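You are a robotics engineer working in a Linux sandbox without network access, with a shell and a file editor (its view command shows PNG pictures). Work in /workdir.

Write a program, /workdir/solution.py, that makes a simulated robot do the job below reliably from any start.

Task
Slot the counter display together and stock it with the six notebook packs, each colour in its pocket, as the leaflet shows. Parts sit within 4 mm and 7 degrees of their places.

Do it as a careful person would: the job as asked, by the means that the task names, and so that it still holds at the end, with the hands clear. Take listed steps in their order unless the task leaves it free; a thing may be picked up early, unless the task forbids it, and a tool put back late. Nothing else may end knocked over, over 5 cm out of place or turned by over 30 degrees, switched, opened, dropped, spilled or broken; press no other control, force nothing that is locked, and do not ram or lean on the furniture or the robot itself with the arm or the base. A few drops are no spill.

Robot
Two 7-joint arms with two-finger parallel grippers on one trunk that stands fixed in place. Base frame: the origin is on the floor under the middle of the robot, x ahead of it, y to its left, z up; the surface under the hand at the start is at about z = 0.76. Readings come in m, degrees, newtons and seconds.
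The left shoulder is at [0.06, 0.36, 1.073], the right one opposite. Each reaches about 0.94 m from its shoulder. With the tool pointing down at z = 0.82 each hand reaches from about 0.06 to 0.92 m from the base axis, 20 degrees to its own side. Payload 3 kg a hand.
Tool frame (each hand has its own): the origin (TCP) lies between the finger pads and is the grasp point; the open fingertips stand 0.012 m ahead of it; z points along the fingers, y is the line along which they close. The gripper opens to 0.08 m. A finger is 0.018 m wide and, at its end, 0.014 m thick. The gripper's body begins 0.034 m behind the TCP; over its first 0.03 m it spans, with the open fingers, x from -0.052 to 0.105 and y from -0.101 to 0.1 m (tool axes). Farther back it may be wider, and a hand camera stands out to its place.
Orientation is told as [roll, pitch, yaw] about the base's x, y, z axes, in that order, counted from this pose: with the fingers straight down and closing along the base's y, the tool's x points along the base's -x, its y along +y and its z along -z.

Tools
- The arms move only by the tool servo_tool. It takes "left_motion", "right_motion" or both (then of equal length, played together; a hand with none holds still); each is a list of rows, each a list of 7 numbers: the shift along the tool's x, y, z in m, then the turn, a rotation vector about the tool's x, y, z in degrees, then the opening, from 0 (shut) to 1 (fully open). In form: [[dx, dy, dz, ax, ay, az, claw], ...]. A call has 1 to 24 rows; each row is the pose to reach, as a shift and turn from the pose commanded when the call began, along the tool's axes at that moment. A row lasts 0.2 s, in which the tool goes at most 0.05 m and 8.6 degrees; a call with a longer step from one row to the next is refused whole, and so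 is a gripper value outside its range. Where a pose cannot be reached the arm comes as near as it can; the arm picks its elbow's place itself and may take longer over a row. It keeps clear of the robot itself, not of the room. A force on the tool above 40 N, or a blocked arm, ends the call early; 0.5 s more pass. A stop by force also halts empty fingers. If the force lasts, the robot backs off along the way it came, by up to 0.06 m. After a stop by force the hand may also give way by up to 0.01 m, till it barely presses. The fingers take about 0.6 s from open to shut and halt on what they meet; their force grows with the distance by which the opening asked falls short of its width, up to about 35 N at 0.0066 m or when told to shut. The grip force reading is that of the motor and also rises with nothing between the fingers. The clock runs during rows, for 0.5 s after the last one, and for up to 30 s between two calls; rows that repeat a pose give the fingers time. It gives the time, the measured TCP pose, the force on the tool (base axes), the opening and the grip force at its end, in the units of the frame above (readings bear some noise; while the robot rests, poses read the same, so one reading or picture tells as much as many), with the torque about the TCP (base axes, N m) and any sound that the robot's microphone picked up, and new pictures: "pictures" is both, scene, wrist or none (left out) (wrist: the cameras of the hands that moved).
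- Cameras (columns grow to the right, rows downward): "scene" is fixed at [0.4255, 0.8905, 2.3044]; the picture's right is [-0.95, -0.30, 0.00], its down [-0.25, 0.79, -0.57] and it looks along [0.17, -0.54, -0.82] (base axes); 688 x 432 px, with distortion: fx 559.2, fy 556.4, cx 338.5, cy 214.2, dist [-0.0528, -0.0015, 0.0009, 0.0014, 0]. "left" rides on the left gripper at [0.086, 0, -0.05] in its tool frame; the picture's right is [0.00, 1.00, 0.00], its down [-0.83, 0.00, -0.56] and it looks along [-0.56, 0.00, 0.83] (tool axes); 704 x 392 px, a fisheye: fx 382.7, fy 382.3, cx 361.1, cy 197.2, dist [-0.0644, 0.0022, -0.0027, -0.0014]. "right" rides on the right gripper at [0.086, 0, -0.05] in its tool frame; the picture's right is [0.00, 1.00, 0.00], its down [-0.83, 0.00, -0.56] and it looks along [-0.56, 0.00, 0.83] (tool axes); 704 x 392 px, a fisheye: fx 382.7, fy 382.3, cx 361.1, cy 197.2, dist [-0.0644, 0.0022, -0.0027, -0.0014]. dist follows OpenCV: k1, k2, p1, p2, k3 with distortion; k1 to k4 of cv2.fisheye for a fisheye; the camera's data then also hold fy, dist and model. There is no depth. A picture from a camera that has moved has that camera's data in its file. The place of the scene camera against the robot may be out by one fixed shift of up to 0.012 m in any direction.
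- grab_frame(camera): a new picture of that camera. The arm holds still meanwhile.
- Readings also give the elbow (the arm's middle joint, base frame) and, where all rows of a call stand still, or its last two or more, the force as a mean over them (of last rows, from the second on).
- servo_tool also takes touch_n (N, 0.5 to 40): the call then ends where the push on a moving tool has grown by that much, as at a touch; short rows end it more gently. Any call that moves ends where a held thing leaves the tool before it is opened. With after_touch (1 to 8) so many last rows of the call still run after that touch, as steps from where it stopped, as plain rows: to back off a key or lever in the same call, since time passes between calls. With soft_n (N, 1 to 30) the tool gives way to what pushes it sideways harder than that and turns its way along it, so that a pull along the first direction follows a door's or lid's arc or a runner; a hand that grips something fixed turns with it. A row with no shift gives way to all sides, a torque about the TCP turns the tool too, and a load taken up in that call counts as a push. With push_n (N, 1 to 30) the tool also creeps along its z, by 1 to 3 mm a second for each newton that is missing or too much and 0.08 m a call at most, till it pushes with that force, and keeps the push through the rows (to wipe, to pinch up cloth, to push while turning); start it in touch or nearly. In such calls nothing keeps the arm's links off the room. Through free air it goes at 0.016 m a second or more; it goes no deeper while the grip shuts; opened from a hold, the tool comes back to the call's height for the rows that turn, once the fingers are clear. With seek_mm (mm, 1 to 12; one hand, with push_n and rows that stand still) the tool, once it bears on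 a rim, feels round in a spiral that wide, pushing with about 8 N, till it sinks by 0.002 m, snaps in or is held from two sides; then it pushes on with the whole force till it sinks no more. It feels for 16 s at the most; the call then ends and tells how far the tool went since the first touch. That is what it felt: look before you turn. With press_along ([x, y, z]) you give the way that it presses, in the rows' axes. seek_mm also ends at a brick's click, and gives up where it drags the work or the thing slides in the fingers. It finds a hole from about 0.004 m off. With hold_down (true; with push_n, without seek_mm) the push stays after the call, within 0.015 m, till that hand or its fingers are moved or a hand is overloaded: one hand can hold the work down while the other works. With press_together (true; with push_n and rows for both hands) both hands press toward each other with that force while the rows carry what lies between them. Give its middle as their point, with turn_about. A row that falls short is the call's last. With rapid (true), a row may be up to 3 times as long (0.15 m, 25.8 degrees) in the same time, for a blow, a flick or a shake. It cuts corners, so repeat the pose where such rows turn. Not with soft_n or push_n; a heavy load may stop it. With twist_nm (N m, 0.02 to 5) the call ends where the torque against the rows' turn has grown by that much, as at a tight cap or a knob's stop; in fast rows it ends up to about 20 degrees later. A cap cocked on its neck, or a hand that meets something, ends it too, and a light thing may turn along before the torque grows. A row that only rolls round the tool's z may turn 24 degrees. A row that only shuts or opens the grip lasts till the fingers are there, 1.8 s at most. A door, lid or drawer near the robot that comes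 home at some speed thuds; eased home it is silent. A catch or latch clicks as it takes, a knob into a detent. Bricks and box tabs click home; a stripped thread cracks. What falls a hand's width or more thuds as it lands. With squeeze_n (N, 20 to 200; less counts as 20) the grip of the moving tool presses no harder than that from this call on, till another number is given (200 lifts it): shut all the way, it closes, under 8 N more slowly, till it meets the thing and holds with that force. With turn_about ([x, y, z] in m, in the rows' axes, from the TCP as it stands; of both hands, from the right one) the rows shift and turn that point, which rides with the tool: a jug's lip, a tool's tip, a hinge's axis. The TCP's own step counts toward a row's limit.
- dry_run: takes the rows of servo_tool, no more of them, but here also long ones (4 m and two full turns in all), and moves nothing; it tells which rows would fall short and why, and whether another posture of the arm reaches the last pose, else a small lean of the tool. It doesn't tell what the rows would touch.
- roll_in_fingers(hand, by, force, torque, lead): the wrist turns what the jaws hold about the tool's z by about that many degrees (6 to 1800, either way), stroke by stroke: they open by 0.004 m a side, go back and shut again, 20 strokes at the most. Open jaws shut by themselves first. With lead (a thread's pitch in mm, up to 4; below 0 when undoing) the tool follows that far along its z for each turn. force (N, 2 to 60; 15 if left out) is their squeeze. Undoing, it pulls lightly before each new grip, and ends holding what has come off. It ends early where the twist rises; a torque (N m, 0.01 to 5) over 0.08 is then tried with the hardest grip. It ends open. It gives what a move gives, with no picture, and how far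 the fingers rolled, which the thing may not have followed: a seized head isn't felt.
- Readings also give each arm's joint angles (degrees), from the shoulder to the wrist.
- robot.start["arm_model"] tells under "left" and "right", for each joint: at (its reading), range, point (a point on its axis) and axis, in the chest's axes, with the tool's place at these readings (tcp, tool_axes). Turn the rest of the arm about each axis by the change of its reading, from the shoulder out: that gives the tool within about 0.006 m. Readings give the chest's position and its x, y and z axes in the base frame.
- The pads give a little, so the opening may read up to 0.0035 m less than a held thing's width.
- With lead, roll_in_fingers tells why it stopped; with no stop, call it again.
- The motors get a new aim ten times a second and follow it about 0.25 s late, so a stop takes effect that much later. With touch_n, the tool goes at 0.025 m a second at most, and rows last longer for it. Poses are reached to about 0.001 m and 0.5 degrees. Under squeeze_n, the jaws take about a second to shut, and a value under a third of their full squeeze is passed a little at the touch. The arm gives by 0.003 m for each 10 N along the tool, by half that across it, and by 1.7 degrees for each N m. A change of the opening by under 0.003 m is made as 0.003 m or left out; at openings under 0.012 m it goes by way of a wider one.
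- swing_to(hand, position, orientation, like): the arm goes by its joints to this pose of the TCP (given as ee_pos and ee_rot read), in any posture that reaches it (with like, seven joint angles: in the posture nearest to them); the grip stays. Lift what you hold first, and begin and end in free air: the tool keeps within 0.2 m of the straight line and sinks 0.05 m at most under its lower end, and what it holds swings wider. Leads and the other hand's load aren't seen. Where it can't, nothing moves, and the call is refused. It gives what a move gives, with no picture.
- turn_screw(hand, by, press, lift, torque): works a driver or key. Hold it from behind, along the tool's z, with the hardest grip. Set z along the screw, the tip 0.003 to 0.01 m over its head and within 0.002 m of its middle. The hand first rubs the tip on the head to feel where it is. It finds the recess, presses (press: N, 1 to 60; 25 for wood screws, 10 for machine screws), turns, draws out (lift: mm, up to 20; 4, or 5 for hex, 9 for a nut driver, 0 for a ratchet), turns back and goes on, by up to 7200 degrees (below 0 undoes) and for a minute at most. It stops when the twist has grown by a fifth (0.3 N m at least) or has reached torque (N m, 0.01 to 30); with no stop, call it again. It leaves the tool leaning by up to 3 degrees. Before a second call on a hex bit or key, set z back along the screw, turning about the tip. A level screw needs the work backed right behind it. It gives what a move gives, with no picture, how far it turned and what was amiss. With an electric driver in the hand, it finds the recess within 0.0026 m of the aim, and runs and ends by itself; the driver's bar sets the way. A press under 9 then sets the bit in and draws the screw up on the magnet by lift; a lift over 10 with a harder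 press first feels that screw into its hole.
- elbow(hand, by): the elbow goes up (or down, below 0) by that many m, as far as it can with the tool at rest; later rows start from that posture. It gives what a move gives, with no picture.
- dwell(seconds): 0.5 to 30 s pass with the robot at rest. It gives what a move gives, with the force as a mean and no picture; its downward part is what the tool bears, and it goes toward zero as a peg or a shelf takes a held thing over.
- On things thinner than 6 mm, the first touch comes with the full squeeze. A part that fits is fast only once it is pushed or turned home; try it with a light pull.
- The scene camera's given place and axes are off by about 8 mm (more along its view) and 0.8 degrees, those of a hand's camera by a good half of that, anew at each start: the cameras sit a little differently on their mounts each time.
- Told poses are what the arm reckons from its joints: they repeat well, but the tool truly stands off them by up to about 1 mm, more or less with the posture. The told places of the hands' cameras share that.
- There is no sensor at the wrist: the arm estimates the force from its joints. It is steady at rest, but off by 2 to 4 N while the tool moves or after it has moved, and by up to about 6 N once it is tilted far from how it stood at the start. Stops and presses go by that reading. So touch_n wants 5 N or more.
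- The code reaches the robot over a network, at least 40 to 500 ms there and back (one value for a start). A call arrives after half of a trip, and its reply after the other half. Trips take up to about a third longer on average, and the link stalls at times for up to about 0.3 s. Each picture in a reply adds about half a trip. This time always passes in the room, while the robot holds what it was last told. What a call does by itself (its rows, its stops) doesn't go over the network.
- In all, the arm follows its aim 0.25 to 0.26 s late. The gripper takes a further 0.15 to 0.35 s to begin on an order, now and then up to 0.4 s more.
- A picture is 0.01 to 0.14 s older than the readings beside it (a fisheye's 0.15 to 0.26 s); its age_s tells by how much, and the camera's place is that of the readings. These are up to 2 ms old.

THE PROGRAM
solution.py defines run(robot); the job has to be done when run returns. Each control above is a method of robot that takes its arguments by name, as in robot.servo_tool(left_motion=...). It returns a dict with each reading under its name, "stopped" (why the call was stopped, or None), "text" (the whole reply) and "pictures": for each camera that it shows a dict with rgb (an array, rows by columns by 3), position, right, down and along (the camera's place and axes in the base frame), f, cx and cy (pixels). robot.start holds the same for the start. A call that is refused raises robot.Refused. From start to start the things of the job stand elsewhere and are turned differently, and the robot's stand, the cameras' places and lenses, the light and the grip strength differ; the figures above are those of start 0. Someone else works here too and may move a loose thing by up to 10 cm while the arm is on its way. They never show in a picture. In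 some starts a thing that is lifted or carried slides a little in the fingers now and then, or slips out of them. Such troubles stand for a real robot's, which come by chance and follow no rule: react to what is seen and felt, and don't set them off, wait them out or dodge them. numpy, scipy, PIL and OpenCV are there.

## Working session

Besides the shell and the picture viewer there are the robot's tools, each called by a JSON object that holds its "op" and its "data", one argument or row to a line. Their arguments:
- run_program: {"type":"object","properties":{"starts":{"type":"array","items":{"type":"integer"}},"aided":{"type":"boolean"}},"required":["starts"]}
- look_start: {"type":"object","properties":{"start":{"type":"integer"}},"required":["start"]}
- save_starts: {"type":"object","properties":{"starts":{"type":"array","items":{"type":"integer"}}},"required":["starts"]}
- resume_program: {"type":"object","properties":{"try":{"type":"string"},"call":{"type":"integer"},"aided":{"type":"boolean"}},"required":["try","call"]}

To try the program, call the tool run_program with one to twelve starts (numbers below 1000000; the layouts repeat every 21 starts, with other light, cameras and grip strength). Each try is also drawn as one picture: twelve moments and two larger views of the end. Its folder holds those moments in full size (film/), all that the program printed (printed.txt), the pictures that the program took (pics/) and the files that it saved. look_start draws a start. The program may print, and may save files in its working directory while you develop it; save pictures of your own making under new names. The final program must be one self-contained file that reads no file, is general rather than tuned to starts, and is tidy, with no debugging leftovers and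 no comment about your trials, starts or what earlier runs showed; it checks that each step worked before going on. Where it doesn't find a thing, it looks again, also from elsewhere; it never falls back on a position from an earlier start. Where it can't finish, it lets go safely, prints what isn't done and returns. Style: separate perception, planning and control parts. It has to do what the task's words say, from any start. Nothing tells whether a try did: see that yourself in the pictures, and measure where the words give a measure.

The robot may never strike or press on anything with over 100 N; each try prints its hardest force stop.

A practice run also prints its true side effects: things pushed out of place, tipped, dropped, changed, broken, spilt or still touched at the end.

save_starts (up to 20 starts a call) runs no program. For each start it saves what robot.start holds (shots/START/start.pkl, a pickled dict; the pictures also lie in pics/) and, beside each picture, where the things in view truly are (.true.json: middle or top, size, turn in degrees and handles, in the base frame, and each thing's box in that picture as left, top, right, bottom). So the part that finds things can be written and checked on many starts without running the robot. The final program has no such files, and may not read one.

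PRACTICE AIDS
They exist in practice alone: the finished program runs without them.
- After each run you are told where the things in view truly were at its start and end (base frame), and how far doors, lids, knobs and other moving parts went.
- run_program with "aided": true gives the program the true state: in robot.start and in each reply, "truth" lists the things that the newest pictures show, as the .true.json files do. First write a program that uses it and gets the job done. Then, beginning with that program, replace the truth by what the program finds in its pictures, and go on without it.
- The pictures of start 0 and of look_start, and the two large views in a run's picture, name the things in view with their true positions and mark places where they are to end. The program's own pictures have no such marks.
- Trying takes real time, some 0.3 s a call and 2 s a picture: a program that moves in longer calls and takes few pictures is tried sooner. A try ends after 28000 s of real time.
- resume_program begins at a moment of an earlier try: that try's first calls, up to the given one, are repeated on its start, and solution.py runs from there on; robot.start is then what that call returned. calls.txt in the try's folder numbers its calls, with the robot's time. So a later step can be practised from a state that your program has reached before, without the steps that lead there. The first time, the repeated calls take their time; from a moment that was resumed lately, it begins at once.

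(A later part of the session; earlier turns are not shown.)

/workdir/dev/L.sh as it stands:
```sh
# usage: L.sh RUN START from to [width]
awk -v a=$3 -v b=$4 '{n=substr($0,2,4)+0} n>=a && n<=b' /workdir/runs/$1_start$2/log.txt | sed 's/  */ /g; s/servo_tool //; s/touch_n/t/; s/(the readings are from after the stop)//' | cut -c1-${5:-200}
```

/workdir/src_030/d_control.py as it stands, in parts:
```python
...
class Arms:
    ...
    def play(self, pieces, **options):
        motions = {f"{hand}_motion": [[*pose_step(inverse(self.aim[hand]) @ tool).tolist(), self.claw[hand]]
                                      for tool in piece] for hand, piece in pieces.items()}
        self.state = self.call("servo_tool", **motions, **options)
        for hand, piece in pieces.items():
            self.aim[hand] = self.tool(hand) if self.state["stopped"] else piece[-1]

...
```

```bash
cd /workdir; bash dev/L.sh 031 44 0 330 200 | grep -v "\] lower\|\] lift" | head -110
```

```text
[ 0 0.0] ===== survey
[ 14 17.9] mounts (-2.20 -0.29 3.17 | 0.07 0.19 0.13) (-1.02 0.48 -0.20 | -0.21 0.10 0.01) plinth (784.1 -78.3 760.0 | 0.00 -0.00 85.11)
[ 14 17.9] mounts (-2.46 0.21 2.48 | 0.18 0.20 0.09) (-1.34 0.77 -0.36 | -0.17 0.13 -0.03) plinth (783.8 -78.5 760.0 | 0.00 -0.00 85.16)
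[ 14 17.9] read -> None 
 plinth (783.8 -78.5 760.0 | 0.00 -0.00 85.16) sup 0.95 
 board rack (745.6 257.2 760.0 | -0.00 -0.00 -95.47) sup 0.78 
 pack rack (712.0 -389.8 760.0 | 0.00 -0.00 -90.71) sup 0.79 
 post stand (887.7 -378.2 760.0 | -0.00 -0.00 -78.22) sup 0.82 
 tall riser (528.7 -177.0 760.0 | -0.00 -0.00 6.09) sup 0.90 
 low riser (532.2 -12.9 760.0 | 0.00 -0.00 136.69) sup 0.92 
 tall riser (502.1 -309.8 760.0 | -0.00 0.00 87.45) sup 0.85 
 low riser (442.3 211.4 760.0 | -0.00 0.00 88.52) sup 0.91 ['red pack', 'purple pack', 'pink pack', 'blue pack', 'orange pack', 'green pack']
[ 14 17.9] ===== bring_plinth
[ 17 54.7] confirm tall riser True (2.69 0.26 0.00 | 0.00 -0.00 -0.54) sup 0.84
[ 20 62.5] . {'t': 8.0} r [ 0.5021 -0.3074 0.7919] F[0.3, 0.0, 1.0] w0.041
[ 22 65.2] close_on tall riser right (0.0 0.0 32.0 | 0.00 0.00 0.00) tool (501.9 -307.1 792.0 | -0.00 -0.00 86.92) True w 0.0292
[ 23 67.3] put_down tall riser (490.0 -329.8 760.0 | 0.00 0.00 0.00)
[ 25 76.6] . {'t': 8.0} STOP row 20 (right hand): touch r [ 0.4904 -0.3303 0.7927] F[0.1, 0.2, 0.9] w0.0292
[ 30 83.6] confirm tall riser True (2.46 0.66 0.00 | 0.00 0.00 -0.15) sup 0.85
[ 33 91.2] . {'t': 8.0} r [ 0.5312 -0.1762 0.792 ] F[-0.4, -1.0, 0.8] w0.041
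[ 35 93.8] close_on tall riser right (0.0 0.0 32.0 | 0.00 0.00 0.00) tool (531.1 -176.1 792.0 | 0.00 0.00 5.94) True w 0.0292
[ 36 95.9] put_down tall riser (515.0 -429.8 760.0 | 0.00 0.00 0.00)
[ 38 103.5] . {'t': 8.0} r [ 0.5149 -0.4301 0.7922] F[-1.4, 0.2, 7.8] w0.0292
[ 44 118.0] confirm low riser True (7.60 1.15 0.00 | -0.00 -0.00 -0.06) sup 0.92
[ 47 124.2] . {'t': 8.0} STOP row 11 (left hand): touch l [ 0.5261 -0.0091 0.8022] F[1.8, -0.1, 0.1] w0.041
[ 48 125.5] close_on low riser left (0.0 0.0 18.0 | 0.00 0.00 0.00) tool (525.9 -8.5 778.0 | 0.00 -0.00 136.63) False w 0.041
[ 52 133.6] SHIFTED low riser (49.90 0.04 -0.00 | -0.00 -0.00 0.05)
[ 52 133.6] confirm low riser True (54.51 16.64 0.00 | -0.00 0.00 0.21) sup 0.90
[ 54 135.7] confirm low riser True (1.28 0.61 -0.00 | 0.00 0.00 -0.00) sup 0.93
[ 57 142.9] . {'t': 8.0} l [0.4732 0.0174 0.7777] F[0.1, 0.1, 0.5] w0.041
[ 59 145.5] close_on low riser left (0.0 0.0 18.0 | 0.00 0.00 -180.00) tool (473.5 17.2 778.0 | 0.00 -0.00 -43.16) True w 0.0295
[ 60 147.6] put_down low riser (490.0 345.2 760.0 | 0.00 0.00 0.00)
[ 63 158.4] . {'t': 8.0} l [0.4897 0.345 0.7777] F[0.1, 0.6, 2.5] w0.0295
[ 68 166.5] drag plinth right 20 (704.7 -72.4 798.0 | 0.00 0.00 90.00) (435.5 -53.3 798.0 | 0.00 0.00 90.00)
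[ 74 183.4] . {'t': 6} STOP row 9 (right hand): touch r [ 0.7047 -0.0722 0.7988] F[0.7, -0.9, 2.3] w0.0
[ 75 188.5] . {'push_n': 16, 'press_along': [2.168404344971009e-19, 0.003490651415223732, 0.9999939076577904]} r [ 0.4393 -0.0529 0.7986] F[7.5, -0.9, 16.7] w0.0
[ 79 194.8] dragged to (525.5 -64.6 760.0 | 0.00 0.00 82.22)
[ 79 194.8] carry (525.5 -64.6 760.0 | 0.00 0.00 82.22) (530.0 -60.0 760.0 | -0.00 0.00 24.81)
[ 81 200.1] unwind left [-21.3, -29.4, -11.3, 149.0, -6.4, 59.9, -28.0] -> [13.3, -39.0, -42.7, 147.5, -27.9, 65.8, -10.1] 1.9s
[ 83 209.4] unwind right [-141.7, 61.6, 121.1, 144.2, -49.3, 83.0, 7.9] -> [13.3, -38.9, -42.6, 147.6, -27.9, 65.8, -9.9] 5.6s
[ 88 223.8] . {'t': 10} l [0.5469 0.0886 0.7862] F[0.7, 0.5, -0.5] w0.0 r [ 0.5025 -0.2277 0.7862] F[0.4, 0.0, 0.5] w0.0
[ 89 226.9] . {'push_n': 12, 'press_together': True} l [0.5452 0.0783 0.7858] F[0.8, 14.7, 1.9] w0.0 r [ 0.5048 -0.2137 0.7861] F[-1.4, -8.9, 3.2] w0.0
[ 90 229.9] . {'push_n': 12, 'press_together': True} l [0.6228 0.0492 0.7846] F[8.4, 9.8, -4.6] w0.0 r [ 0.4324 -0.1753 0.7833] F[-7.6, -9.9, -1.2] w0.0
[ 96 243.5] carried to (528.8 -60.3 760.0 | -0.00 0.00 51.25)
[ 96 243.5] carry (528.8 -60.3 760.0 | -0.00 0.00 51.25) (530.0 -60.0 760.0 | -0.00 -0.00 -17.93)
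[ 98 247.9] unwind left [3.2, -34.7, -33.8, 148.4, -21.0, 62.9, -15.7] -> [13.3, -39.1, -42.6, 147.6, -28.1, 65.9, -9.9] 1.1s
[ 100 254.2] unwind right [20.3, -43.5, -48.0, 147.1, -33.5, 68.9, -5.0] -> [13.4, -39.1, -42.7, 147.6, -28.1, 65.9, -9.8] 1.8s
[ 105 270.1] . {'t': 10} l [0.4384 0.0128 0.786 ] F[0.7, 0.1, 0.7] w0.0 r [ 0.6199 -0.1331 0.7855] F[0.8, -0.8, 0.7] w0.0
[ 106 271.5] . {'push_n': 12, 'press_together': True} STOP row 4 (left hand): the arm was blocked (hand on the other ar l [0.4431 0.0061 0.786 ] F[0.9, -0.5, -1.0] w0.0 r [ 0.6175 -0.1387 0.7868] F[0.
[ 107 272.7] . {'push_n': 12, 'press_together': True} STOP row 3 (left hand): the arm was blocked (hand on the other ar l [0.4448 0.0041 0.7851] F[0.5, -0.3, -1.2] w0.0 r [ 0.6158 -0.1453 0.7869] F[1.
[ 114 287.1] carried to (528.7 -59.7 760.0 | -0.00 0.00 51.48)
[ 114 287.1] carry (528.7 -59.7 760.0 | -0.00 0.00 51.48) (530.0 -60.0 760.0 | -0.00 0.00 -17.82)
[ 117 292.5] unwind left [12.4, -38.6, -41.9, 147.6, -27.2, 65.6, -10.9] -> [11.5, -38.0, -41.2, 147.6, -26.5, 65.3, -11.4] 1.0s
[ 119 297.8] unwind right [35.5, -58.7, -57.9, 145.0, -46.9, 80.3, 6.1] -> [13.2, -38.9, -42.5, 147.6, -28.0, 65.9, -10.0] 1.5s
[ 124 313.4] . {'t': 10} l [0.4375 0.0125 0.7862] F[0.4, -0.4, 0.6] w0.0 r [ 0.6204 -0.1319 0.7863] F[1.1, -0.9, 1.4] w0.0
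[ 125 314.9] . {'push_n': 12, 'press_together': True} STOP row 4 (right hand): the arm was blocked (forearm on the othe l [0.4426 0.006 0.786 ] F[0.3, -0.9, -0.5] w0.0 r [ 0.6173 -0.1363 0.7867] F[1.0
[ 126 316.1] . {'push_n': 12, 'press_together': True} STOP row 3 (right hand): the arm was blocked (forearm on the othe l [0.4449 0.0048 0.7847] F[0.4, -1.2, 0.0] w0.0 r [ 0.6152 -0.1427 0.7866] F[0.7
[ 133 330.7] carried to (529.1 -60.1 760.0 | -0.00 0.00 51.52)
[ 133 330.7] carry (529.1 -60.1 760.0 | -0.00 0.00 51.52) (530.0 -60.0 760.0 | -0.00 -0.00 -17.80)
[ 135 335.2] unwind left [9.1, -36.4, -39.0, 147.6, -24.6, 64.4, -12.7] -> [13.6, -38.9, -42.8, 147.5, -28.0, 66.0, -9.9] 1.0s
[ 137 342.0] unwind right [35.7, -58.4, -57.6, 144.9, -46.9, 80.4, 6.2] -> [13.5, -38.9, -42.8, 147.4, -27.9, 65.9, -10.2] 2.3s
[ 142 357.7] . {'t': 10} l [0.4379 0.0128 0.7854] F[-0.6, 0.2, 1.5] w0.0 r [ 0.6203 -0.1326 0.7861] F[-0.1, -0.8, 0.6] w0.0
[ 143 359.1] . {'push_n': 12, 'press_together': True} STOP row 4 (right hand): the arm was blocked (forearm on the othe l [0.4434 0.0061 0.7853] F[0.3, 0.0, 0.2] w0.0 r [ 0.6179 -0.1384 0.7867] F[0.2,
[ 144 360.2] . {'push_n': 12, 'press_together': True} STOP row 3 (left hand): the arm was blocked (hand on the other ar l [0.4451 0.0044 0.7846] F[0.4, -0.6, 0.7] w0.0 r [ 0.6173 -0.1435 0.7869] F[0.2
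[ 151 374.8] carried to (529.1 -60.8 760.0 | -0.00 0.00 51.53)
[ 151 374.8] carry (529.1 -60.8 760.0 | -0.00 0.00 51.53) (530.0 -60.0 760.0 | -0.00 -0.00 -17.79)
[ 153 378.9] unwind left [13.0, -38.6, -42.3, 147.6, -27.5, 65.6, -10.5] -> [11.2, -37.9, -40.9, 147.8, -26.4, 65.1, -11.5] 0.9s
[ 155 385.6] unwind right [35.7, -58.6, -57.8, 144.9, -46.9, 80.4, 6.2] -> [13.5, -39.1, -42.9, 147.5, -27.9, 66.0, -10.1] 2.2s
[ 160 401.7] . {'t': 10} l [0.4382 0.0118 0.7862] F[-0.3, -0.8, 1.2] w0.0 r [ 0.6206 -0.1332 0.7856] F[0.3, -0.9, 0.6] w0.0
[ 161 403.1] . {'push_n': 12, 'press_together': True} STOP row 4 (left hand): the arm was blocked (hand on the other ar l [0.4435 0.0051 0.7868] F[0.3, -0.4, -0.5] w0.0 r [ 0.6181 -0.1389 0.7869] F[0.
[ 162 404.4] . {'push_n': 12, 'press_together': True} STOP row 3 (right hand): the arm was blocked (forearm on the othe l [0.4445 0.0029 0.786 ] F[0.2, 0.0, 0.3] w0.0 r [ 0.615 -0.1447 0.7875] F[1.2, 
[ 169 419.0] carried to (528.9 -60.3 760.0 | -0.00 0.00 51.47)
[ 169 419.0] carry (528.9 -60.3 760.0 | -0.00 0.00 51.47) (530.0 -60.0 760.0 | -0.00 -0.00 -17.82)
[ 171 423.4] unwind left [8.7, -36.2, -38.6, 147.5, -24.1, 64.6, -13.4] -> [13.6, -38.8, -42.8, 147.3, -27.7, 66.2, -10.4] 1.0s
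[ 173 428.6] unwind right [36.5, -59.7, -58.2, 144.8, -48.0, 81.3, 6.8] -> [13.3, -38.9, -42.7, 147.5, -27.8, 65.9, -10.3] 1.6s
[ 178 444.9] . {'t': 10} l [0.438 0.0122 0.7863] F[1.0, -0.6, 0.0] w0.0 r [ 0.6202 -0.1329 0.7864] F[0.0, -0.8, 0.5] w0.0
[ 179 446.2] . {'push_n': 12, 'press_together': True} STOP row 4 (left hand): the arm was blocked (hand on the other ar l [0.4436 0.0055 0.7859] F[-0.3, 0.3, -0.3] w0.0 r [ 0.6179 -0.1383 0.7868] F[-0
[ 180 447.5] . {'push_n': 12, 'press_together': True} STOP row 3 (right hand): the arm was blocked (forearm on the othe l [0.4449 0.0034 0.7854] F[0.2, 0.7, -0.1] w0.0 r [ 0.6153 -0.1447 0.7875] F[-0.
[ 187 462.6] carried to (529.3 -60.3 760.0 | -0.00 0.00 51.34)
[ 187 462.6] carry (529.3 -60.3 760.0 | -0.00 0.00 51.34) (530.0 -60.0 760.0 | -0.00 -0.00 -17.89)
[ 189 467.0] unwind left [12.6, -38.2, -42.0, 147.5, -27.1, 65.4, -10.8] -> [11.1, -37.7, -40.8, 147.6, -26.1, 65.2, -11.7] 0.9s
[ 191 473.8] unwind right [35.6, -58.4, -57.9, 145.0, -46.9, 80.0, 6.0] -> [13.4, -38.9, -42.7, 147.5, -28.1, 65.8, -10.0] 2.3s
[ 196 489.6] . {'t': 10} l [0.4384 0.012 0.7863] F[0.0, -0.6, -0.3] w0.0 r [ 0.6202 -0.1331 0.7861] F[-0.5, -1.1, 0.6] w0.0
[ 197 490.8] . {'push_n': 12, 'press_together': True} STOP row 3 (right hand): the arm was blocked (forearm on the othe l [0.4417 0.0103 0.7864] F[-0.6, 0.1, -0.5] w0.0 r [ 0.6172 -0.1319 0.7866] F[-0
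[ 198 492.0] . {'push_n': 12, 'press_together': True} STOP row 3 (right hand): the arm was blocked (forearm on the othe l [0.4443 0.0072 0.786 ] F[-0.8, -0.6, -1.0] w0.0 r [ 0.617 -0.1385 0.7871] F[0.
[ 205 506.7] carried to (529.2 -60.4 760.0 | -0.00 0.00 51.39)
[ 205 506.7] carry (529.2 -60.4 760.0 | -0.00 0.00 51.39) (530.0 -60.0 760.0 | -0.00 -0.00 -17.86)
[ 207 511.1] unwind left [10.3, -37.3, -40.3, 147.7, -25.5, 64.7, -12.3] -> [8.8, -36.7, -38.9, 147.8, -24.4, 64.4, -13.1] 0.9s
[ 209 516.3] unwind right [35.9, -59.2, -58.1, 145.0, -47.5, 80.8, 6.2] -> [13.3, -38.9, -42.6, 147.5, -27.8, 66.0, -10.3] 1.5s
[ 214 532.3] . {'t': 10} l [0.4382 0.0121 0.7858] F[0.6, -0.1, 0.7] w0.0 r [ 0.6204 -0.1333 0.7855] F[-0.7, -0.7, 0.9] w0.0
[ 215 533.7] . {'push_n': 12, 'press_together': True} STOP row 4 (left hand): the arm was blocked (hand on the other ar l [0.4438 0.0058 0.7857] F[0.3, 0.1, 0.2] w0.0 r [ 0.6176 -0.1375 0.7865] F[-0.8
[ 216 534.9] . {'push_n': 12, 'press_together': True} STOP row 3 (right hand): the arm was blocked (forearm on the othe l [0.4452 0.0036 0.7853] F[0.9, -0.1, 0.8] w0.0 r [ 0.6147 -0.1443 0.787 ] F[1.1
[ 223 549.4] carried to (529.4 -60.1 760.0 | -0.00 0.00 51.41)
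[ 223 549.4] carry (529.4 -60.1 760.0 | -0.00 0.00 51.41) (530.0 -60.0 760.0 | -0.00 -0.00 -17.85)
[ 225 553.9] unwind left [7.3, -35.9, -37.5, 147.8, -23.2, 63.9, -14.1] -> [13.4, -39.0, -42.8, 147.6, -27.8, 65.8, -10.4] 1.0s
[ 228 561.7] unwind right [35.6, -58.4, -57.9, 144.8, -46.9, 80.3, 6.0] -> [13.4, -38.8, -42.7, 147.4, -27.7, 66.0, -10.2] 1.5s
[ 233 578.0] . {'t': 10} l [0.4389 0.0123 0.7863] F[-0.1, 0.1, 1.6] w0.0 r [ 0.6206 -0.1322 0.7863] F[0.3, -1.1, 0.1] w0.0
[ 234 579.4] . {'push_n': 12, 'press_together': True} STOP row 4 (right hand): the arm was blocked (forearm on the othe l [0.4439 0.0066 0.786 ] F[-0.4, -1.0, 1.0] w0.0 r [ 0.6175 -0.1375 0.7869] F[-0
[ 235 580.7] . {'push_n': 12, 'press_together': True} STOP row 3 (left hand): the arm was blocked (hand on something ou l [0.446 0.0045 0.7849] F[0.5, -1.4, 0.8] w0.0 r [ 0.6161 -0.144 0.7872] F[0.5, 
[ 241 595.2] carried to (529.6 -60.3 760.0 | -0.00 0.00 51.38)
[ 241 595.2] Trouble: the plinth could not be brought within reach
[ 241 595.2] RECOVER
[ 245 601.5] ===== bring_plinth
[ 247 603.0] carry (529.6 -60.9 760.0 | -0.00 0.00 51.28) (530.0 -60.0 760.0 | -0.00 -0.00 -17.92)
[ 249 607.0] unwind left [12.5, -38.5, -42.0, 147.5, -27.4, 65.9, -10.6] -> [11.2, -37.6, -40.8, 147.6, -26.2, 65.2, -11.5] 0.9s
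[ 251 613.8] unwind right [35.5, -58.0, -57.9, 145.0, -46.6, 79.9, 5.7] -> [13.4, -39.0, -42.8, 147.4, -27.8, 66.1, -10.1] 2.3s
[ 256 629.9] . {'t': 10} l [0.4387 0.0123 0.7859] F[0.5, -2.0, -0.5] w0.0 r [ 0.6204 -0.1339 0.7862] F[-0.5, -0.3, 1.6] w0.0
[ 257 631.3] . {'push_n': 12, 'press_together': True} STOP row 4 (left hand): the arm was blocked (hand on the other ar l [0.4446 0.0059 0.7857] F[0.8, -1.1, -0.4] w0.0 r [ 0.6177 -0.1381 0.7869] F[-0
[ 258 632.5] . {'push_n': 12, 'press_together': True} STOP row 3 (right hand): the arm was blocked (forearm on the othe l [0.4461 0.0039 0.7854] F[0.6, -0.8, -0.3] w0.0 r [ 0.6142 -0.1447 0.7874] F[0.
[ 265 647.0] carried to (529.3 -59.8 760.0 | -0.00 0.00 51.45)
```

```bash
cd /workdir && for s in 48 35; do echo == $s; awk '/===== fit post/{f=1} f' runs/031_start$s/log.txt | sed 's/  */ /g; s/servo_tool //; s/touch_n/t/' | grep -v "\] lift\|confirm\|\] \. " | cut -c1-190 | tail -n +14 | head -90; done
```

```text
== 48
[ 768 1361.1] held True moved (-5.52 0.23 0.12 | -0.06 1.27 -0.00) disp (0.23 -0.49 0.51 | -0.28 -0.05 0.15) rel (53.5 77.2 72.7 | -7.83 -6.20 -89.89) sup 0.81 0.51
[ 772 1366.5] held True moved (-1.10 0.27 0.10 | -0.08 0.11 -0.01) disp (0.10 -0.43 0.12 | -0.23 0.02 0.14) rel (51.4 72.3 34.0 | -8.16 -8.03 -89.35) sup 0.85 0.56
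[ 777 1374.6] lower 13.1 left 4.6
[ 779 1378.1] lower 3.9 left -0.7
[ 781 1384.3] lower 15.5 left 4.2
[ 781 1384.3] inserted, height 0.7 drop 0.0
[ 786 1389.0] part post True (0.29 -0.18 -0.21 | 0.06 0.56 -0.03) sup 0.76
[ 786 1389.0] ===== fit header
[ 786 1389.0] TRUEUP (-55.1 74.0 8.0 | 0.34 -1.95 -89.92)
[ 791 1400.8] part post True (0.41 -0.12 -0.03 | -0.20 -0.54 1.35) sup 0.87
[ 804 1423.6] part post True (0.23 -0.07 -0.03 | -0.14 0.27 0.77) sup 0.82
[ 804 1423.6] trued (-56.0 74.6 8.0 | -0.13 0.27 -89.65)
[ 806 1429.4] part header True (-0.00 0.00 0.00 | 0.00 0.00 -0.00) sup 0.94
[ 814 1441.8] close_on header left (0.0 0.0 47.0 | 0.00 0.00 0.00) tool (661.5 232.5 813.0 | -0.54 -0.01 -84.66) True w 0.0041
[ 820 1455.0] held True moved (-0.22 0.32 -0.75 | 0.09 0.58 0.05) disp (0.81 -1.27 -1.51 | -0.11 -0.01 -0.05) rel (-1.8 73.8 308.5 | 0.51 0.38 0.56) sup 0.12 0.82
[ 824 1460.6] held True moved (0.64 0.25 0.64 | 0.10 -0.10 0.01) disp (0.78 -1.03 -0.82 | -0.18 -0.09 0.08) rel (0.8 74.6 267.3 | 0.28 -0.03 -0.19) sup 0.24 0.80
[ 824 1460.6] part post True (0.06 -0.07 -0.00 | 0.54 0.00 -0.00) sup 0.40
[ 824 1460.6] part post True (0.02 -0.06 -0.02 | 0.22 -0.41 0.00) sup 0.37
[ 824 1460.6] posts False (-56.1 74.6 8.0 | 0.41 0.27 -89.65) (54.8 74.2 7.8 | 0.28 0.15 -90.03)
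[ 830 1465.9] held True moved (-0.73 0.15 0.35 | 0.10 -0.05 0.03) disp (0.93 -1.10 -0.94 | -0.17 -0.11 0.12) rel (0.3 73.6 267.6 | 0.37 -0.06 -0.23) sup 0.24 0.86
[ 830 1465.9] part post True (0.05 -0.07 0.00 | 1.20 -1.02 0.01) sup 0.47
[ 830 1465.9] part post True (0.01 -0.06 -0.01 | 0.60 -0.84 0.01) sup 0.31
[ 830 1465.9] posts True (-56.2 74.5 8.0 | 1.61 -0.75 -89.66) (54.7 74.2 7.8 | 0.88 -0.69 -90.03)
[ 830 1465.9] Trouble: a post leans
[ 830 1465.9] RECOVER
[ 830 1465.9] ===== fit header
[ 830 1465.9] TRUEUP (-56.2 74.5 8.0 | 1.61 -0.75 -89.66)
[ 835 1479.0] part post True (0.16 -0.06 -0.13 | -1.79 0.93 0.60) sup 0.79
[ 835 1479.0] trued (-56.2 74.4 7.8 | -0.18 0.18 -89.04)
[ 835 1479.0] TRUEUP (54.7 74.2 7.8 | 0.88 -0.69 -90.03)
[ 840 1487.1] part post True (0.01 -0.08 -0.06 | -0.79 0.95 -0.00) sup 0.80
[ 840 1487.1] trued (54.6 74.2 7.7 | 0.09 0.27 -90.02)
[ 845 1499.7] held True moved (0.30 0.22 0.29 | 0.09 0.45 0.02) disp (0.45 -0.92 -1.12 | -0.09 -0.04 0.06) rel (-1.6 75.0 309.1 | -0.12 0.32 0.29) sup 0.27 0.88
[ 849 1505.2] held True moved (-0.12 0.15 0.12 | 0.10 -0.15 0.01) disp (0.68 -0.90 -0.76 | -0.13 -0.07 0.12) rel (0.2 75.5 267.6 | 0.13 -0.40 0.04) sup 0.24 0.87
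[ 849 1505.2] part post True (0.05 -0.05 -0.01 | 1.90 -1.18 0.02) sup 0.46
[ 849 1505.2] part post True (0.02 -0.04 -0.02 | 0.02 0.08 -0.01) sup 0.39
[ 849 1505.2] posts True (-56.3 74.3 7.8 | 1.73 -1.01 -89.04) (54.6 74.1 7.7 | 0.11 0.35 -90.03)
[ 849 1505.2] Trouble: a post leans
[ 849 1505.2] RECOVER
[ 849 1505.2] ===== fit header
[ 849 1505.2] TRUEUP (-56.3 74.3 7.8 | 1.73 -1.01 -89.04)
[ 854 1518.5] part post True (0.40 -0.03 -0.11 | -1.88 1.13 0.48) sup 0.79
[ 854 1518.5] trued (-56.3 73.9 7.7 | -0.15 0.11 -88.55)
[ 860 1532.3] held True moved (0.24 0.21 -0.33 | 0.11 0.05 0.02) disp (1.03 -1.15 -1.36 | -0.10 0.00 -0.02) rel (-0.2 72.6 307.3 | 0.02 0.08 -0.06) sup 0.27 0.82
[ 864 1537.9] held True moved (-1.02 0.40 1.56 | 0.07 0.60 -0.02) disp (0.56 -0.67 -0.53 | -0.09 -0.05 0.18) rel (0.2 74.9 267.5 | -0.24 0.32 -0.13) sup 0.13 0.86
[ 864 1537.9] part post True (0.02 -0.04 0.01 | 0.81 -0.34 0.03) sup 0.39
[ 864 1537.9] part post True (0.03 -0.05 -0.02 | 0.01 -0.03 -0.01) sup 0.41
[ 864 1537.9] posts False (-56.4 73.9 7.7 | 0.66 -0.23 -88.52) (54.5 74.1 7.7 | 0.12 0.31 -90.04)
[ 870 1543.2] held True moved (0.16 0.05 -0.16 | 0.07 -0.13 0.01) disp (0.22 -0.66 -0.47 | -0.11 -0.01 -0.01) rel (-0.1 73.5 266.8 | -0.03 -0.54 -1.03) sup 0.33 0.84
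[ 870 1543.2] part post True (0.02 -0.04 0.00 | 0.41 -0.58 -0.00) sup 0.43
[ 870 1543.2] part post True (0.02 -0.04 -0.02 | -0.00 0.04 -0.00) sup 0.40
[ 870 1543.2] posts True (-56.4 73.9 7.7 | 1.07 -0.81 -88.53) (54.5 74.1 7.6 | 0.11 0.36 -90.05)
[ 870 1543.2] Trouble: a post leans
[ 870 1543.2] RECOVER
[ 870 1543.2] ===== fit header
[ 870 1543.2] TRUEUP (-56.4 73.9 7.7 | 1.07 -0.81 -88.53)
[ 876 1557.1] part post True (0.22 -0.04 -0.09 | -1.23 0.57 0.28) sup 0.83
[ 876 1557.1] trued (-56.4 73.6 7.6 | -0.16 -0.24 -88.25)
[ 882 1572.5] held True moved (0.70 0.44 -0.71 | 0.08 -0.38 0.01) disp (0.44 -0.80 -0.78 | -0.11 -0.05 0.13) rel (0.2 72.8 307.5 | -0.01 -0.19 -0.30) sup 0.27 0.90
[ 886 1578.3] held True moved (-0.09 0.23 -0.16 | 0.10 0.11 0.00) disp (0.75 -1.09 -0.94 | -0.14 -0.08 0.18) rel (0.3 75.0 266.8 | 0.04 -0.04 -0.41) sup 0.27 0.84
[ 886 1578.3] part post True (0.03 -0.02 -0.01 | 0.16 0.23 -0.02) sup 0.39
[ 886 1578.3] part post True (0.03 -0.05 -0.02 | -0.05 -0.01 0.01) sup 0.39
[ 886 1578.3] posts False (-56.5 73.6 7.6 | -0.00 -0.02 -88.27) (54.5 74.1 7.6 | 0.07 0.35 -90.04)
[ 892 1583.6] held True moved (-0.42 0.16 0.46 | 0.08 0.14 0.00) disp (0.54 -1.17 -1.02 | -0.14 -0.10 0.17) rel (-0.9 73.1 267.3 | 0.02 0.13 -0.34) sup 0.20 0.83
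[ 892 1583.6] part post True (0.03 -0.03 -0.01 | 0.08 -0.10 -0.01) sup 0.43
[ 892 1583.6] part post True (0.01 -0.05 -0.01 | 0.37 -0.56 0.00) sup 0.34
[ 892 1583.6] posts False (-56.5 73.6 7.6 | 0.08 -0.12 -88.28) (54.4 74.1 7.6 | 0.43 -0.22 -90.04)
[ 898 1588.9] held True moved (0.35 0.09 0.00 | 0.10 -0.14 0.01) disp (0.57 -0.93 -0.70 | -0.15 -0.08 0.09) rel (0.1 74.7 267.8 | 0.05 -0.04 0.46) sup 0.20 0.88
[ 898 1588.9] part post True (0.02 -0.03 -0.01 | 0.03 -0.02 -0.01) sup 0.34
[ 898 1588.9] part post True (-0.00 -0.05 -0.00 | 0.71 -1.05 0.01) sup 0.36
[ 898 1588.9] posts True (-56.5 73.6 7.6 | 0.12 -0.14 -88.29) (54.4 74.1 7.6 | 1.15 -1.27 -90.04)
[ 898 1588.9] Trouble: a post leans
[ 898 1588.9] RECOVER
[ 898 1588.9] ===== fit header
[ 898 1588.9] TRUEUP (54.4 74.1 7.6 | 1.15 -1.27 -90.04)
[ 903 1602.9] part post True (-0.10 -0.10 -0.12 | -1.13 1.45 0.11) sup 0.81
[ 903 1602.9] trued (54.3 74.2 7.5 | 0.01 0.18 -89.92)
[ 908 1616.2] held True moved (-0.18 0.08 -0.55 | 0.09 0.06 0.04) disp (0.01 -0.84 -0.84 | -0.12 -0.02 0.07) rel (-1.5 74.2 308.5 | 0.01 0.16 0.07) sup 0.27 0.84
[ 912 1621.8] held True moved (0.10 0.16 0.01 | 0.11 -0.16 0.01) disp (0.78 -0.98 -0.86 | -0.13 -0.08 0.21) rel (0.2 74.7 267.7 | -0.16 -0.44 -0.07) sup 0.20 0.86
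[ 912 1621.8] part post True (0.02 -0.03 -0.01 | 0.12 -0.11 -0.02) sup 0.39
[ 912 1621.8] part post True (0.03 -0.05 -0.02 | 0.10 0.02 0.00) sup 0.40
[ 912 1621.8] posts False (-56.5 73.5 7.6 | 0.24 -0.24 -88.31) (54.2 74.1 7.5 | 0.11 0.20 -89.92)
[ 918 1627.1] held True moved (0.01 0.11 0.45 | 0.09 -0.04 0.02) disp (0.36 -0.64 -0.34 | -0.12 -0.04 0.08) rel (0.4 73.5 266.9 | -0.19 -0.41 -0.62) sup 0.27 0.77
[ 918 1627.1] part post True (0.02 -0.02 -0.01 | 0.03 -0.04 -0.01) sup 0.44
[ 918 1627.1] part post True (0.03 -0.05 -0.02 | 0.01 0.02 -0.00) sup 0.43
[ 918 1627.1] posts False (-56.6 73.5 7.6 | 0.27 -0.28 -88.33) (54.2 74.1 7.4 | 0.12 0.22 -89.92)
[ 923 1637.1] lower 32.8 left 4.8
[ 925 1637.1] held True moved (0.18 0.07 -0.32 | 0.08 0.18 0.04) disp (0.22 -0.74 -0.44 | -0.14 0.02 0.05) rel (-0.6 74.6 239.6 | 0.22 0.51 -1.04) sup 0.27 0.86
[ 925 1637.1] part post True (-0.00 -0.00 0.00 | -0.05 -0.16 0.00) sup 0.29
[ 925 1637.1] part post True (0.03 -0.06 -0.01 | 0.12 -0.23 -0.01) sup 0.40
== 35
[ 765 1456.6] held True moved (-3.20 0.57 0.27 | -0.27 0.46 -0.02) disp (0.13 -0.18 -0.12 | -0.04 -0.08 0.06) rel (53.6 73.3 75.8 | -8.50 -7.42 -89.48) sup 0.79 0.78
[ 769 1462.8] held True moved (0.30 -0.25 0.17 | -0.31 -0.50 -0.02) disp (0.07 -0.15 0.04 | -0.06 -0.02 0.03) rel (51.2 72.5 35.4 | -8.00 -8.22 -89.52) sup 0.70 0.79
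[ 774 1472.3] lower 14.4 left 4.2
[ 776 1476.1] lower 3.6 left 0.3
[ 778 1482.2] lower 16.2 left 4.2
[ 778 1482.2] inserted, height 0.7 drop 0.0
[ 783 1487.6] part post True (0.11 -0.12 -0.19 | -0.00 0.32 0.00) sup 0.77
[ 783 1487.6] ===== fit header
[ 785 1491.4] part header True (-0.00 -0.17 0.00 | -0.13 -0.00 0.01) sup 0.90
[ 790 1502.1] close_on header left (0.0 0.0 47.0 | 0.00 0.00 0.00) tool (651.4 354.6 813.0 | -0.42 -0.00 -89.09) True w 0.0039
[ 797 1519.8] held True moved (0.15 0.45 1.62 | 0.07 0.52 0.00) disp (0.01 -0.79 -0.52 | -0.15 0.03 -0.01) rel (1.9 74.9 309.9 | 0.13 0.58 0.18) sup 0.15 0.80
[ 801 1526.1] held True moved (-0.63 0.25 0.89 | 0.07 0.27 -0.01) disp (0.54 -1.03 -0.59 | -0.19 0.02 -0.05) rel (0.0 75.3 268.9 | -0.14 0.47 0.05) sup 0.20 0.85
[ 801 1526.1] part post True (0.06 -0.06 -0.00 | 0.29 -0.06 0.03) sup 0.25
[ 801 1526.1] part post True (0.03 -0.06 -0.02 | -0.06 0.02 -0.00) sup 0.33
[ 801 1526.1] posts False (-55.1 74.7 7.8 | 0.26 0.16 -89.83) (54.8 74.4 7.8 | -0.06 0.34 -90.00)
[ 807 1532.6] held True moved (-0.46 0.38 0.71 | 0.05 0.48 0.00) disp (0.06 -0.61 -0.34 | -0.11 0.02 0.01) rel (-0.4 73.3 267.7 | -0.14 0.24 -0.42) sup 0.65 0.77
[ 807 1532.6] part post True (0.06 -0.05 -0.01 | 0.02 0.00 0.04) sup 0.27
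[ 807 1532.6] part post True (0.03 -0.05 -0.02 | -0.06 0.07 0.01) sup 0.32
[ 807 1532.6] posts False (-55.1 74.6 7.8 | 0.28 0.16 -89.80) (54.8 74.3 7.8 | -0.12 0.41 -89.98)
[ 812 1543.5] lower 33.2 left 6.5
[ 814 1543.5] held True moved (-1.12 0.18 2.95 | 0.02 1.60 0.02) disp (-0.36 -0.19 0.16 | -0.07 0.03 0.01) rel (-0.5 72.8 243.9 | -0.00 1.73 -0.91) sup 0.53 0.80
[ 814 1543.5] part post True (0.03 -0.03 -0.00 | 0.09 -0.07 0.03) sup 0.26
[ 814 1543.5] part post True (0.01 -0.06 0.00 | 0.64 -0.99 -0.02) sup 0.37
[ 814 1543.5] posts False (-55.1 74.6 7.8 | 0.37 0.08 -89.77) (54.7 74.3 7.8 | 0.52 -0.58 -90.00)
[ 817 1547.5] held True moved (1.95 -0.24 -1.38 | -0.03 -2.49 0.01) disp (-0.41 -0.05 0.29 | -0.06 0.02 0.01) rel (0.6 71.5 305.3 | -0.07 -0.95 -0.86) sup 0.22 0.76
[ 821 1553.4] held True moved (-0.02 0.05 -0.91 | -0.00 0.46 -0.00) disp (-0.15 -0.36 -0.13 | -0.08 0.05 -0.02) rel (-0.9 74.9 267.3 | -0.12 0.09 0.12) sup 0.17 0.69
[ 821 1553.4] part post True (0.06 -0.05 -0.01 | -0.04 -0.01 0.04) sup 0.27
[ 821 1553.4] part post True (-0.01 -0.05 0.01 | 0.78 -1.17 0.01) sup 0.32
[ 821 1553.4] posts True (-55.2 74.6 7.8 | 0.34 0.08 -89.73) (54.7 74.3 7.8 | 1.30 -1.75 -90.02)
[ 821 1553.4] Trouble: a post leans
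[ 821 1553.4] RECOVER
[ 821 1553.4] ===== fit header
[ 822 1559.6] TRUEUP (54.7 74.3 7.8 | 1.30 -1.75 -90.02)
[ 828 1572.8] part post True (-0.24 -0.12 0.02 | -1.27 1.78 0.02) sup 0.81
[ 828 1572.8] trued (54.5 74.6 7.8 | 0.03 0.03 -89.97)
[ 834 1588.6] held True moved (-0.51 0.17 1.16 | -0.01 0.28 -0.04) disp (-0.37 -0.03 0.42 | -0.06 0.06 0.01) rel (-0.7 73.6 308.0 | 0.15 -0.15 -0.08) sup 0.48 0.66
[ 838 1594.8] held True moved (0.06 -0.15 0.28 | -0.02 -0.21 0.00) disp (0.14 -0.22 -0.02 | -0.06 -0.00 0.02) rel (-0.0 74.2 267.7 | 0.03 -0.29 -0.08) sup 0.09 0.71
[ 838 1594.8] part post True (0.05 -0.04 -0.01 | -0.18 0.05 0.01) sup 0.23
[ 838 1594.8] part post True (0.03 -0.06 -0.02 | 0.16 -0.16 -0.01) sup 0.32
[ 838 1594.8] posts False (-55.2 74.5 7.8 | 0.16 0.13 -89.72) (54.5 74.5 7.8 | 0.20 -0.13 -89.99)
[ 844 1600.8] held True moved (0.15 -0.13 0.15 | -0.02 -0.21 0.01) disp (-0.35 -0.07 0.12 | -0.03 0.04 0.01) rel (0.6 74.0 267.3 | -0.09 -0.86 0.73) sup 0.09 0.70
[ 844 1600.8] part post True (0.05 -0.04 -0.00 | -0.01 0.08 -0.00) sup 0.27
[ 844 1600.8] part post True (0.02 -0.06 -0.02 | 0.02 -0.32 0.00) sup 0.33
[ 844 1600.8] posts False (-55.3 74.5 7.8 | 0.15 0.21 -89.73) (54.4 74.5 7.7 | 0.21 -0.45 -89.99)
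[ 850 1607.1] held True moved (-0.92 0.07 1.41 | 0.02 1.81 -0.00) disp (-0.85 0.33 0.74 | -0.04 0.12 -0.07) rel (-0.7 74.9 268.3 | -0.15 1.28 1.71) sup 0.53 0.65
[ 850 1607.1] part post True (0.05 -0.04 -0.00 | 0.03 0.06 -0.01) sup 0.26
[ 850 1607.1] part post True (-0.02 -0.05 0.01 | 0.70 -1.47 0.01) sup 0.32
[ 850 1607.1] posts True (-55.3 74.4 7.8 | 0.18 0.27 -89.74) (54.4 74.5 7.7 | 0.91 -1.92 -89.99)
[ 850 1607.1] Trouble: a post leans
[ 850 1607.1] RECOVER
[ 850 1607.1] ===== fit header
[ 850 1607.1] TRUEUP (54.4 74.5 7.7 | 0.91 -1.92 -89.99)
[ 855 1621.2] part post True (-0.24 -0.12 0.04 | -0.92 2.18 -0.20) sup 0.81
[ 855 1621.2] trued (54.2 74.8 7.8 | -0.01 0.26 -90.18)
[ 860 1636.1] held True moved (1.26 -0.37 -1.85 | 0.03 -1.95 0.05) disp (-0.47 -0.03 0.45 | -0.07 0.06 0.03) rel (0.8 73.3 305.2 | 0.20 -1.91 0.20) sup 0.13 0.71
[ 864 1642.2] held True moved (-0.09 -0.01 -0.26 | 0.02 0.09 0.01) disp (-0.14 -0.26 -0.03 | -0.06 0.04 -0.00) rel (-0.0 75.3 267.6 | -0.02 -0.00 0.14) sup 0.17 0.65
[ 864 1642.2] part post True (0.04 -0.05 -0.00 | 0.14 -0.24 -0.01) sup 0.29
[ 864 1642.2] part post True (0.01 -0.06 -0.01 | 0.50 -0.80 -0.00) sup 0.32
[ 864 1642.2] posts False (-55.4 74.4 7.8 | 0.32 0.02 -89.74) (54.2 74.8 7.8 | 0.49 -0.54 -90.18)
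[ 867 1645.5] held True moved (0.27 0.06 -0.41 | 0.03 0.17 0.02) disp (-0.02 -0.50 -0.20 | -0.11 0.06 -0.04) rel (-0.0 75.4 267.1 | 0.04 0.14 1.71) sup 0.22 0.64
[ 867 1645.5] part post True (0.05 -0.04 -0.01 | 0.01 -0.08 -0.01) sup 0.28
[ 867 1645.5] part post True (0.02 -0.05 -0.01 | 0.27 -0.43 0.03) sup 0.30
[ 867 1645.5] posts True (-55.4 74.3 7.8 | 0.33 -0.05 -89.76) (54.1 74.7 7.8 | 0.76 -0.97 -90.16)
[ 867 1645.5] Trouble: a post leans
[ 867 1645.5] RECOVER
[ 867 1645.5] ===== fit header
[ 867 1645.5] TRUEUP (54.1 74.7 7.8 | 0.76 -0.97 -90.16)
[ 872 1660.0] part post True (-0.09 -0.07 -0.03 | -0.87 1.22 -0.04) sup 0.83
[ 872 1660.0] trued (54.1 74.8 7.7 | -0.10 0.25 -90.19)
[ 877 1674.2] held True moved (0.35 -0.12 -0.15 | -0.02 -0.74 0.00) disp (-0.57 -0.20 0.10 | -0.07 0.12 -0.03) rel (0.7 73.0 306.9 | 0.05 -0.65 0.28) sup 0.12 0.76
[ 881 1680.2] held True moved (-0.38 -0.01 0.27 | -0.02 0.10 -0.02) disp (0.04 -0.26 -0.06 | -0.06 0.01 0.02) rel (-0.2 75.3 267.8 | -0.07 0.26 -0.42) sup 0.20 0.71
[ 881 1680.2] part post True (0.05 -0.03 -0.01 | -0.28 0.29 -0.01) sup 0.26
[ 881 1680.2] part post True (0.02 -0.06 -0.02 | 0.19 -0.31 0.01) sup 0.32
[ 881 1680.2] posts False (-55.4 74.3 7.8 | 0.05 0.24 -89.77) (54.0 74.8 7.7 | 0.09 -0.05 -90.18)
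[ 887 1686.7] held True moved (-1.88 0.21 1.83 | 0.03 2.37 0.02) disp (-0.28 0.11 0.44 | -0.04 0.06 -0.04) rel (-0.5 74.2 269.1 | -0.03 2.58 1.09) sup 0.53 0.67
[ 887 1686.7] part post True (0.05 -0.04 -0.00 | -0.11 0.09 -0.00) sup 0.25
[ 887 1686.7] part post True (0.01 -0.06 -0.01 | 0.51 -0.86 0.01) sup 0.32
[ 887 1686.7] posts False (-55.5 74.2 7.8 | -0.06 0.32 -89.77) (53.9 74.8 7.7 | 0.60 -0.92 -90.17)
[ 893 1692.9] held True moved (0.43 0.15 -0.22 | 0.02 0.15 0.00) disp (-0.44 0.08 0.43 | -0.04 0.09 -0.05) rel (0.8 75.1 267.3 | 0.26 0.20 3.41) sup 0.37 0.71
[ 893 1692.9] part post True (0.04 -0.03 0.00 | 0.11 0.04 0.01) sup 0.22
[ 893 1692.9] part post True (0.01 -0.05 -0.01 | 0.31 -0.43 0.01) sup 0.30
[ 893 1692.9] posts True (-55.5 74.2 7.8 | 0.04 0.37 -89.76) (53.9 74.8 7.7 | 0.91 -1.35 -90.17)
[ 893 1692.9] Trouble: a post leans
[ 893 1692.9] RECOVER
[ 893 1692.9] ===== fit header
[ 893 1692.9] TRUEUP (53.9 74.8 7.7 | 0.91 -1.35 -90.17)
[ 898 1706.5] part post True (-0.12 -0.09 0.07 | -1.06 1.62 0.03) sup 0.83
[ 898 1706.5] trued (53.8 74.9 7.7 | -0.15 0.27 -90.13)
[ 903 1720.9] held True moved (1.10 -0.60 -1.11 | 0.08 -1.54 0.06) disp (-0.49 -0.03 0.48 | -0.08 0.08 -0.01) rel (1.7 72.9 306.4 | 0.16 -1.73 0.16) sup 0.03 0.82
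[ 907 1726.9] held True moved (-0.84 0.07 2.24 | -0.03 0.57 -0.01) disp (-0.84 0.38 0.72 | -0.01 0.10 -0.06) rel (-0.2 75.4 270.0 | -0.22 0.22 0.10) sup 0.53 0.67
```

```bash
cd /workdir && wc -l src/*.py && ls runs | tail -20 && cat dev/L.sh && cat dev/ev.sh
```

```text
   428 src/a_model.py
   447 src/b_perception.py
   251 src/bb_search.py
   217 src/bc_table.py
   680 src/c_planning.py
   138 src/d_control.py
   765 src/e_job.py
  2926 total
027_start22
027_start28
027_start33
028_start21
028_start23
028_start24
028_start25
028_start26
028_start27
028_start29
028_start30
029_start26
030_start26
031_start32
031_start35
031_start38
031_start42
031_start44
031_start47
031_start48
# usage: L.sh RUN START from to [width]
awk -v a=$3 -v b=$4 '{n=substr($0,2,4)+0} n>=a && n<=b' /workdir/runs/$1_start$2/log.txt | sed 's/  */ /g; s/servo_tool //; s/touch_n/t/; s/(the readings are from after the stop)//' | cut -c1-${5:-200}
# usage: ev.sh RUNPREFIX [width]  -> notable events of each start
for d in /workdir/runs/$1_*; do echo "## $(basename $d)"; grep -E "RECOVER|SLIP|FAIL|EXC|Error|Trouble:|limit|again|False|nudge|end;|DEV|GAVE|LOST|FOUND" $d/log.txt | sed 's/  */ /g; s/servo_tool //; s/the commanded pose is now the measured one//' | cut -c1-${2:-170}; done
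```

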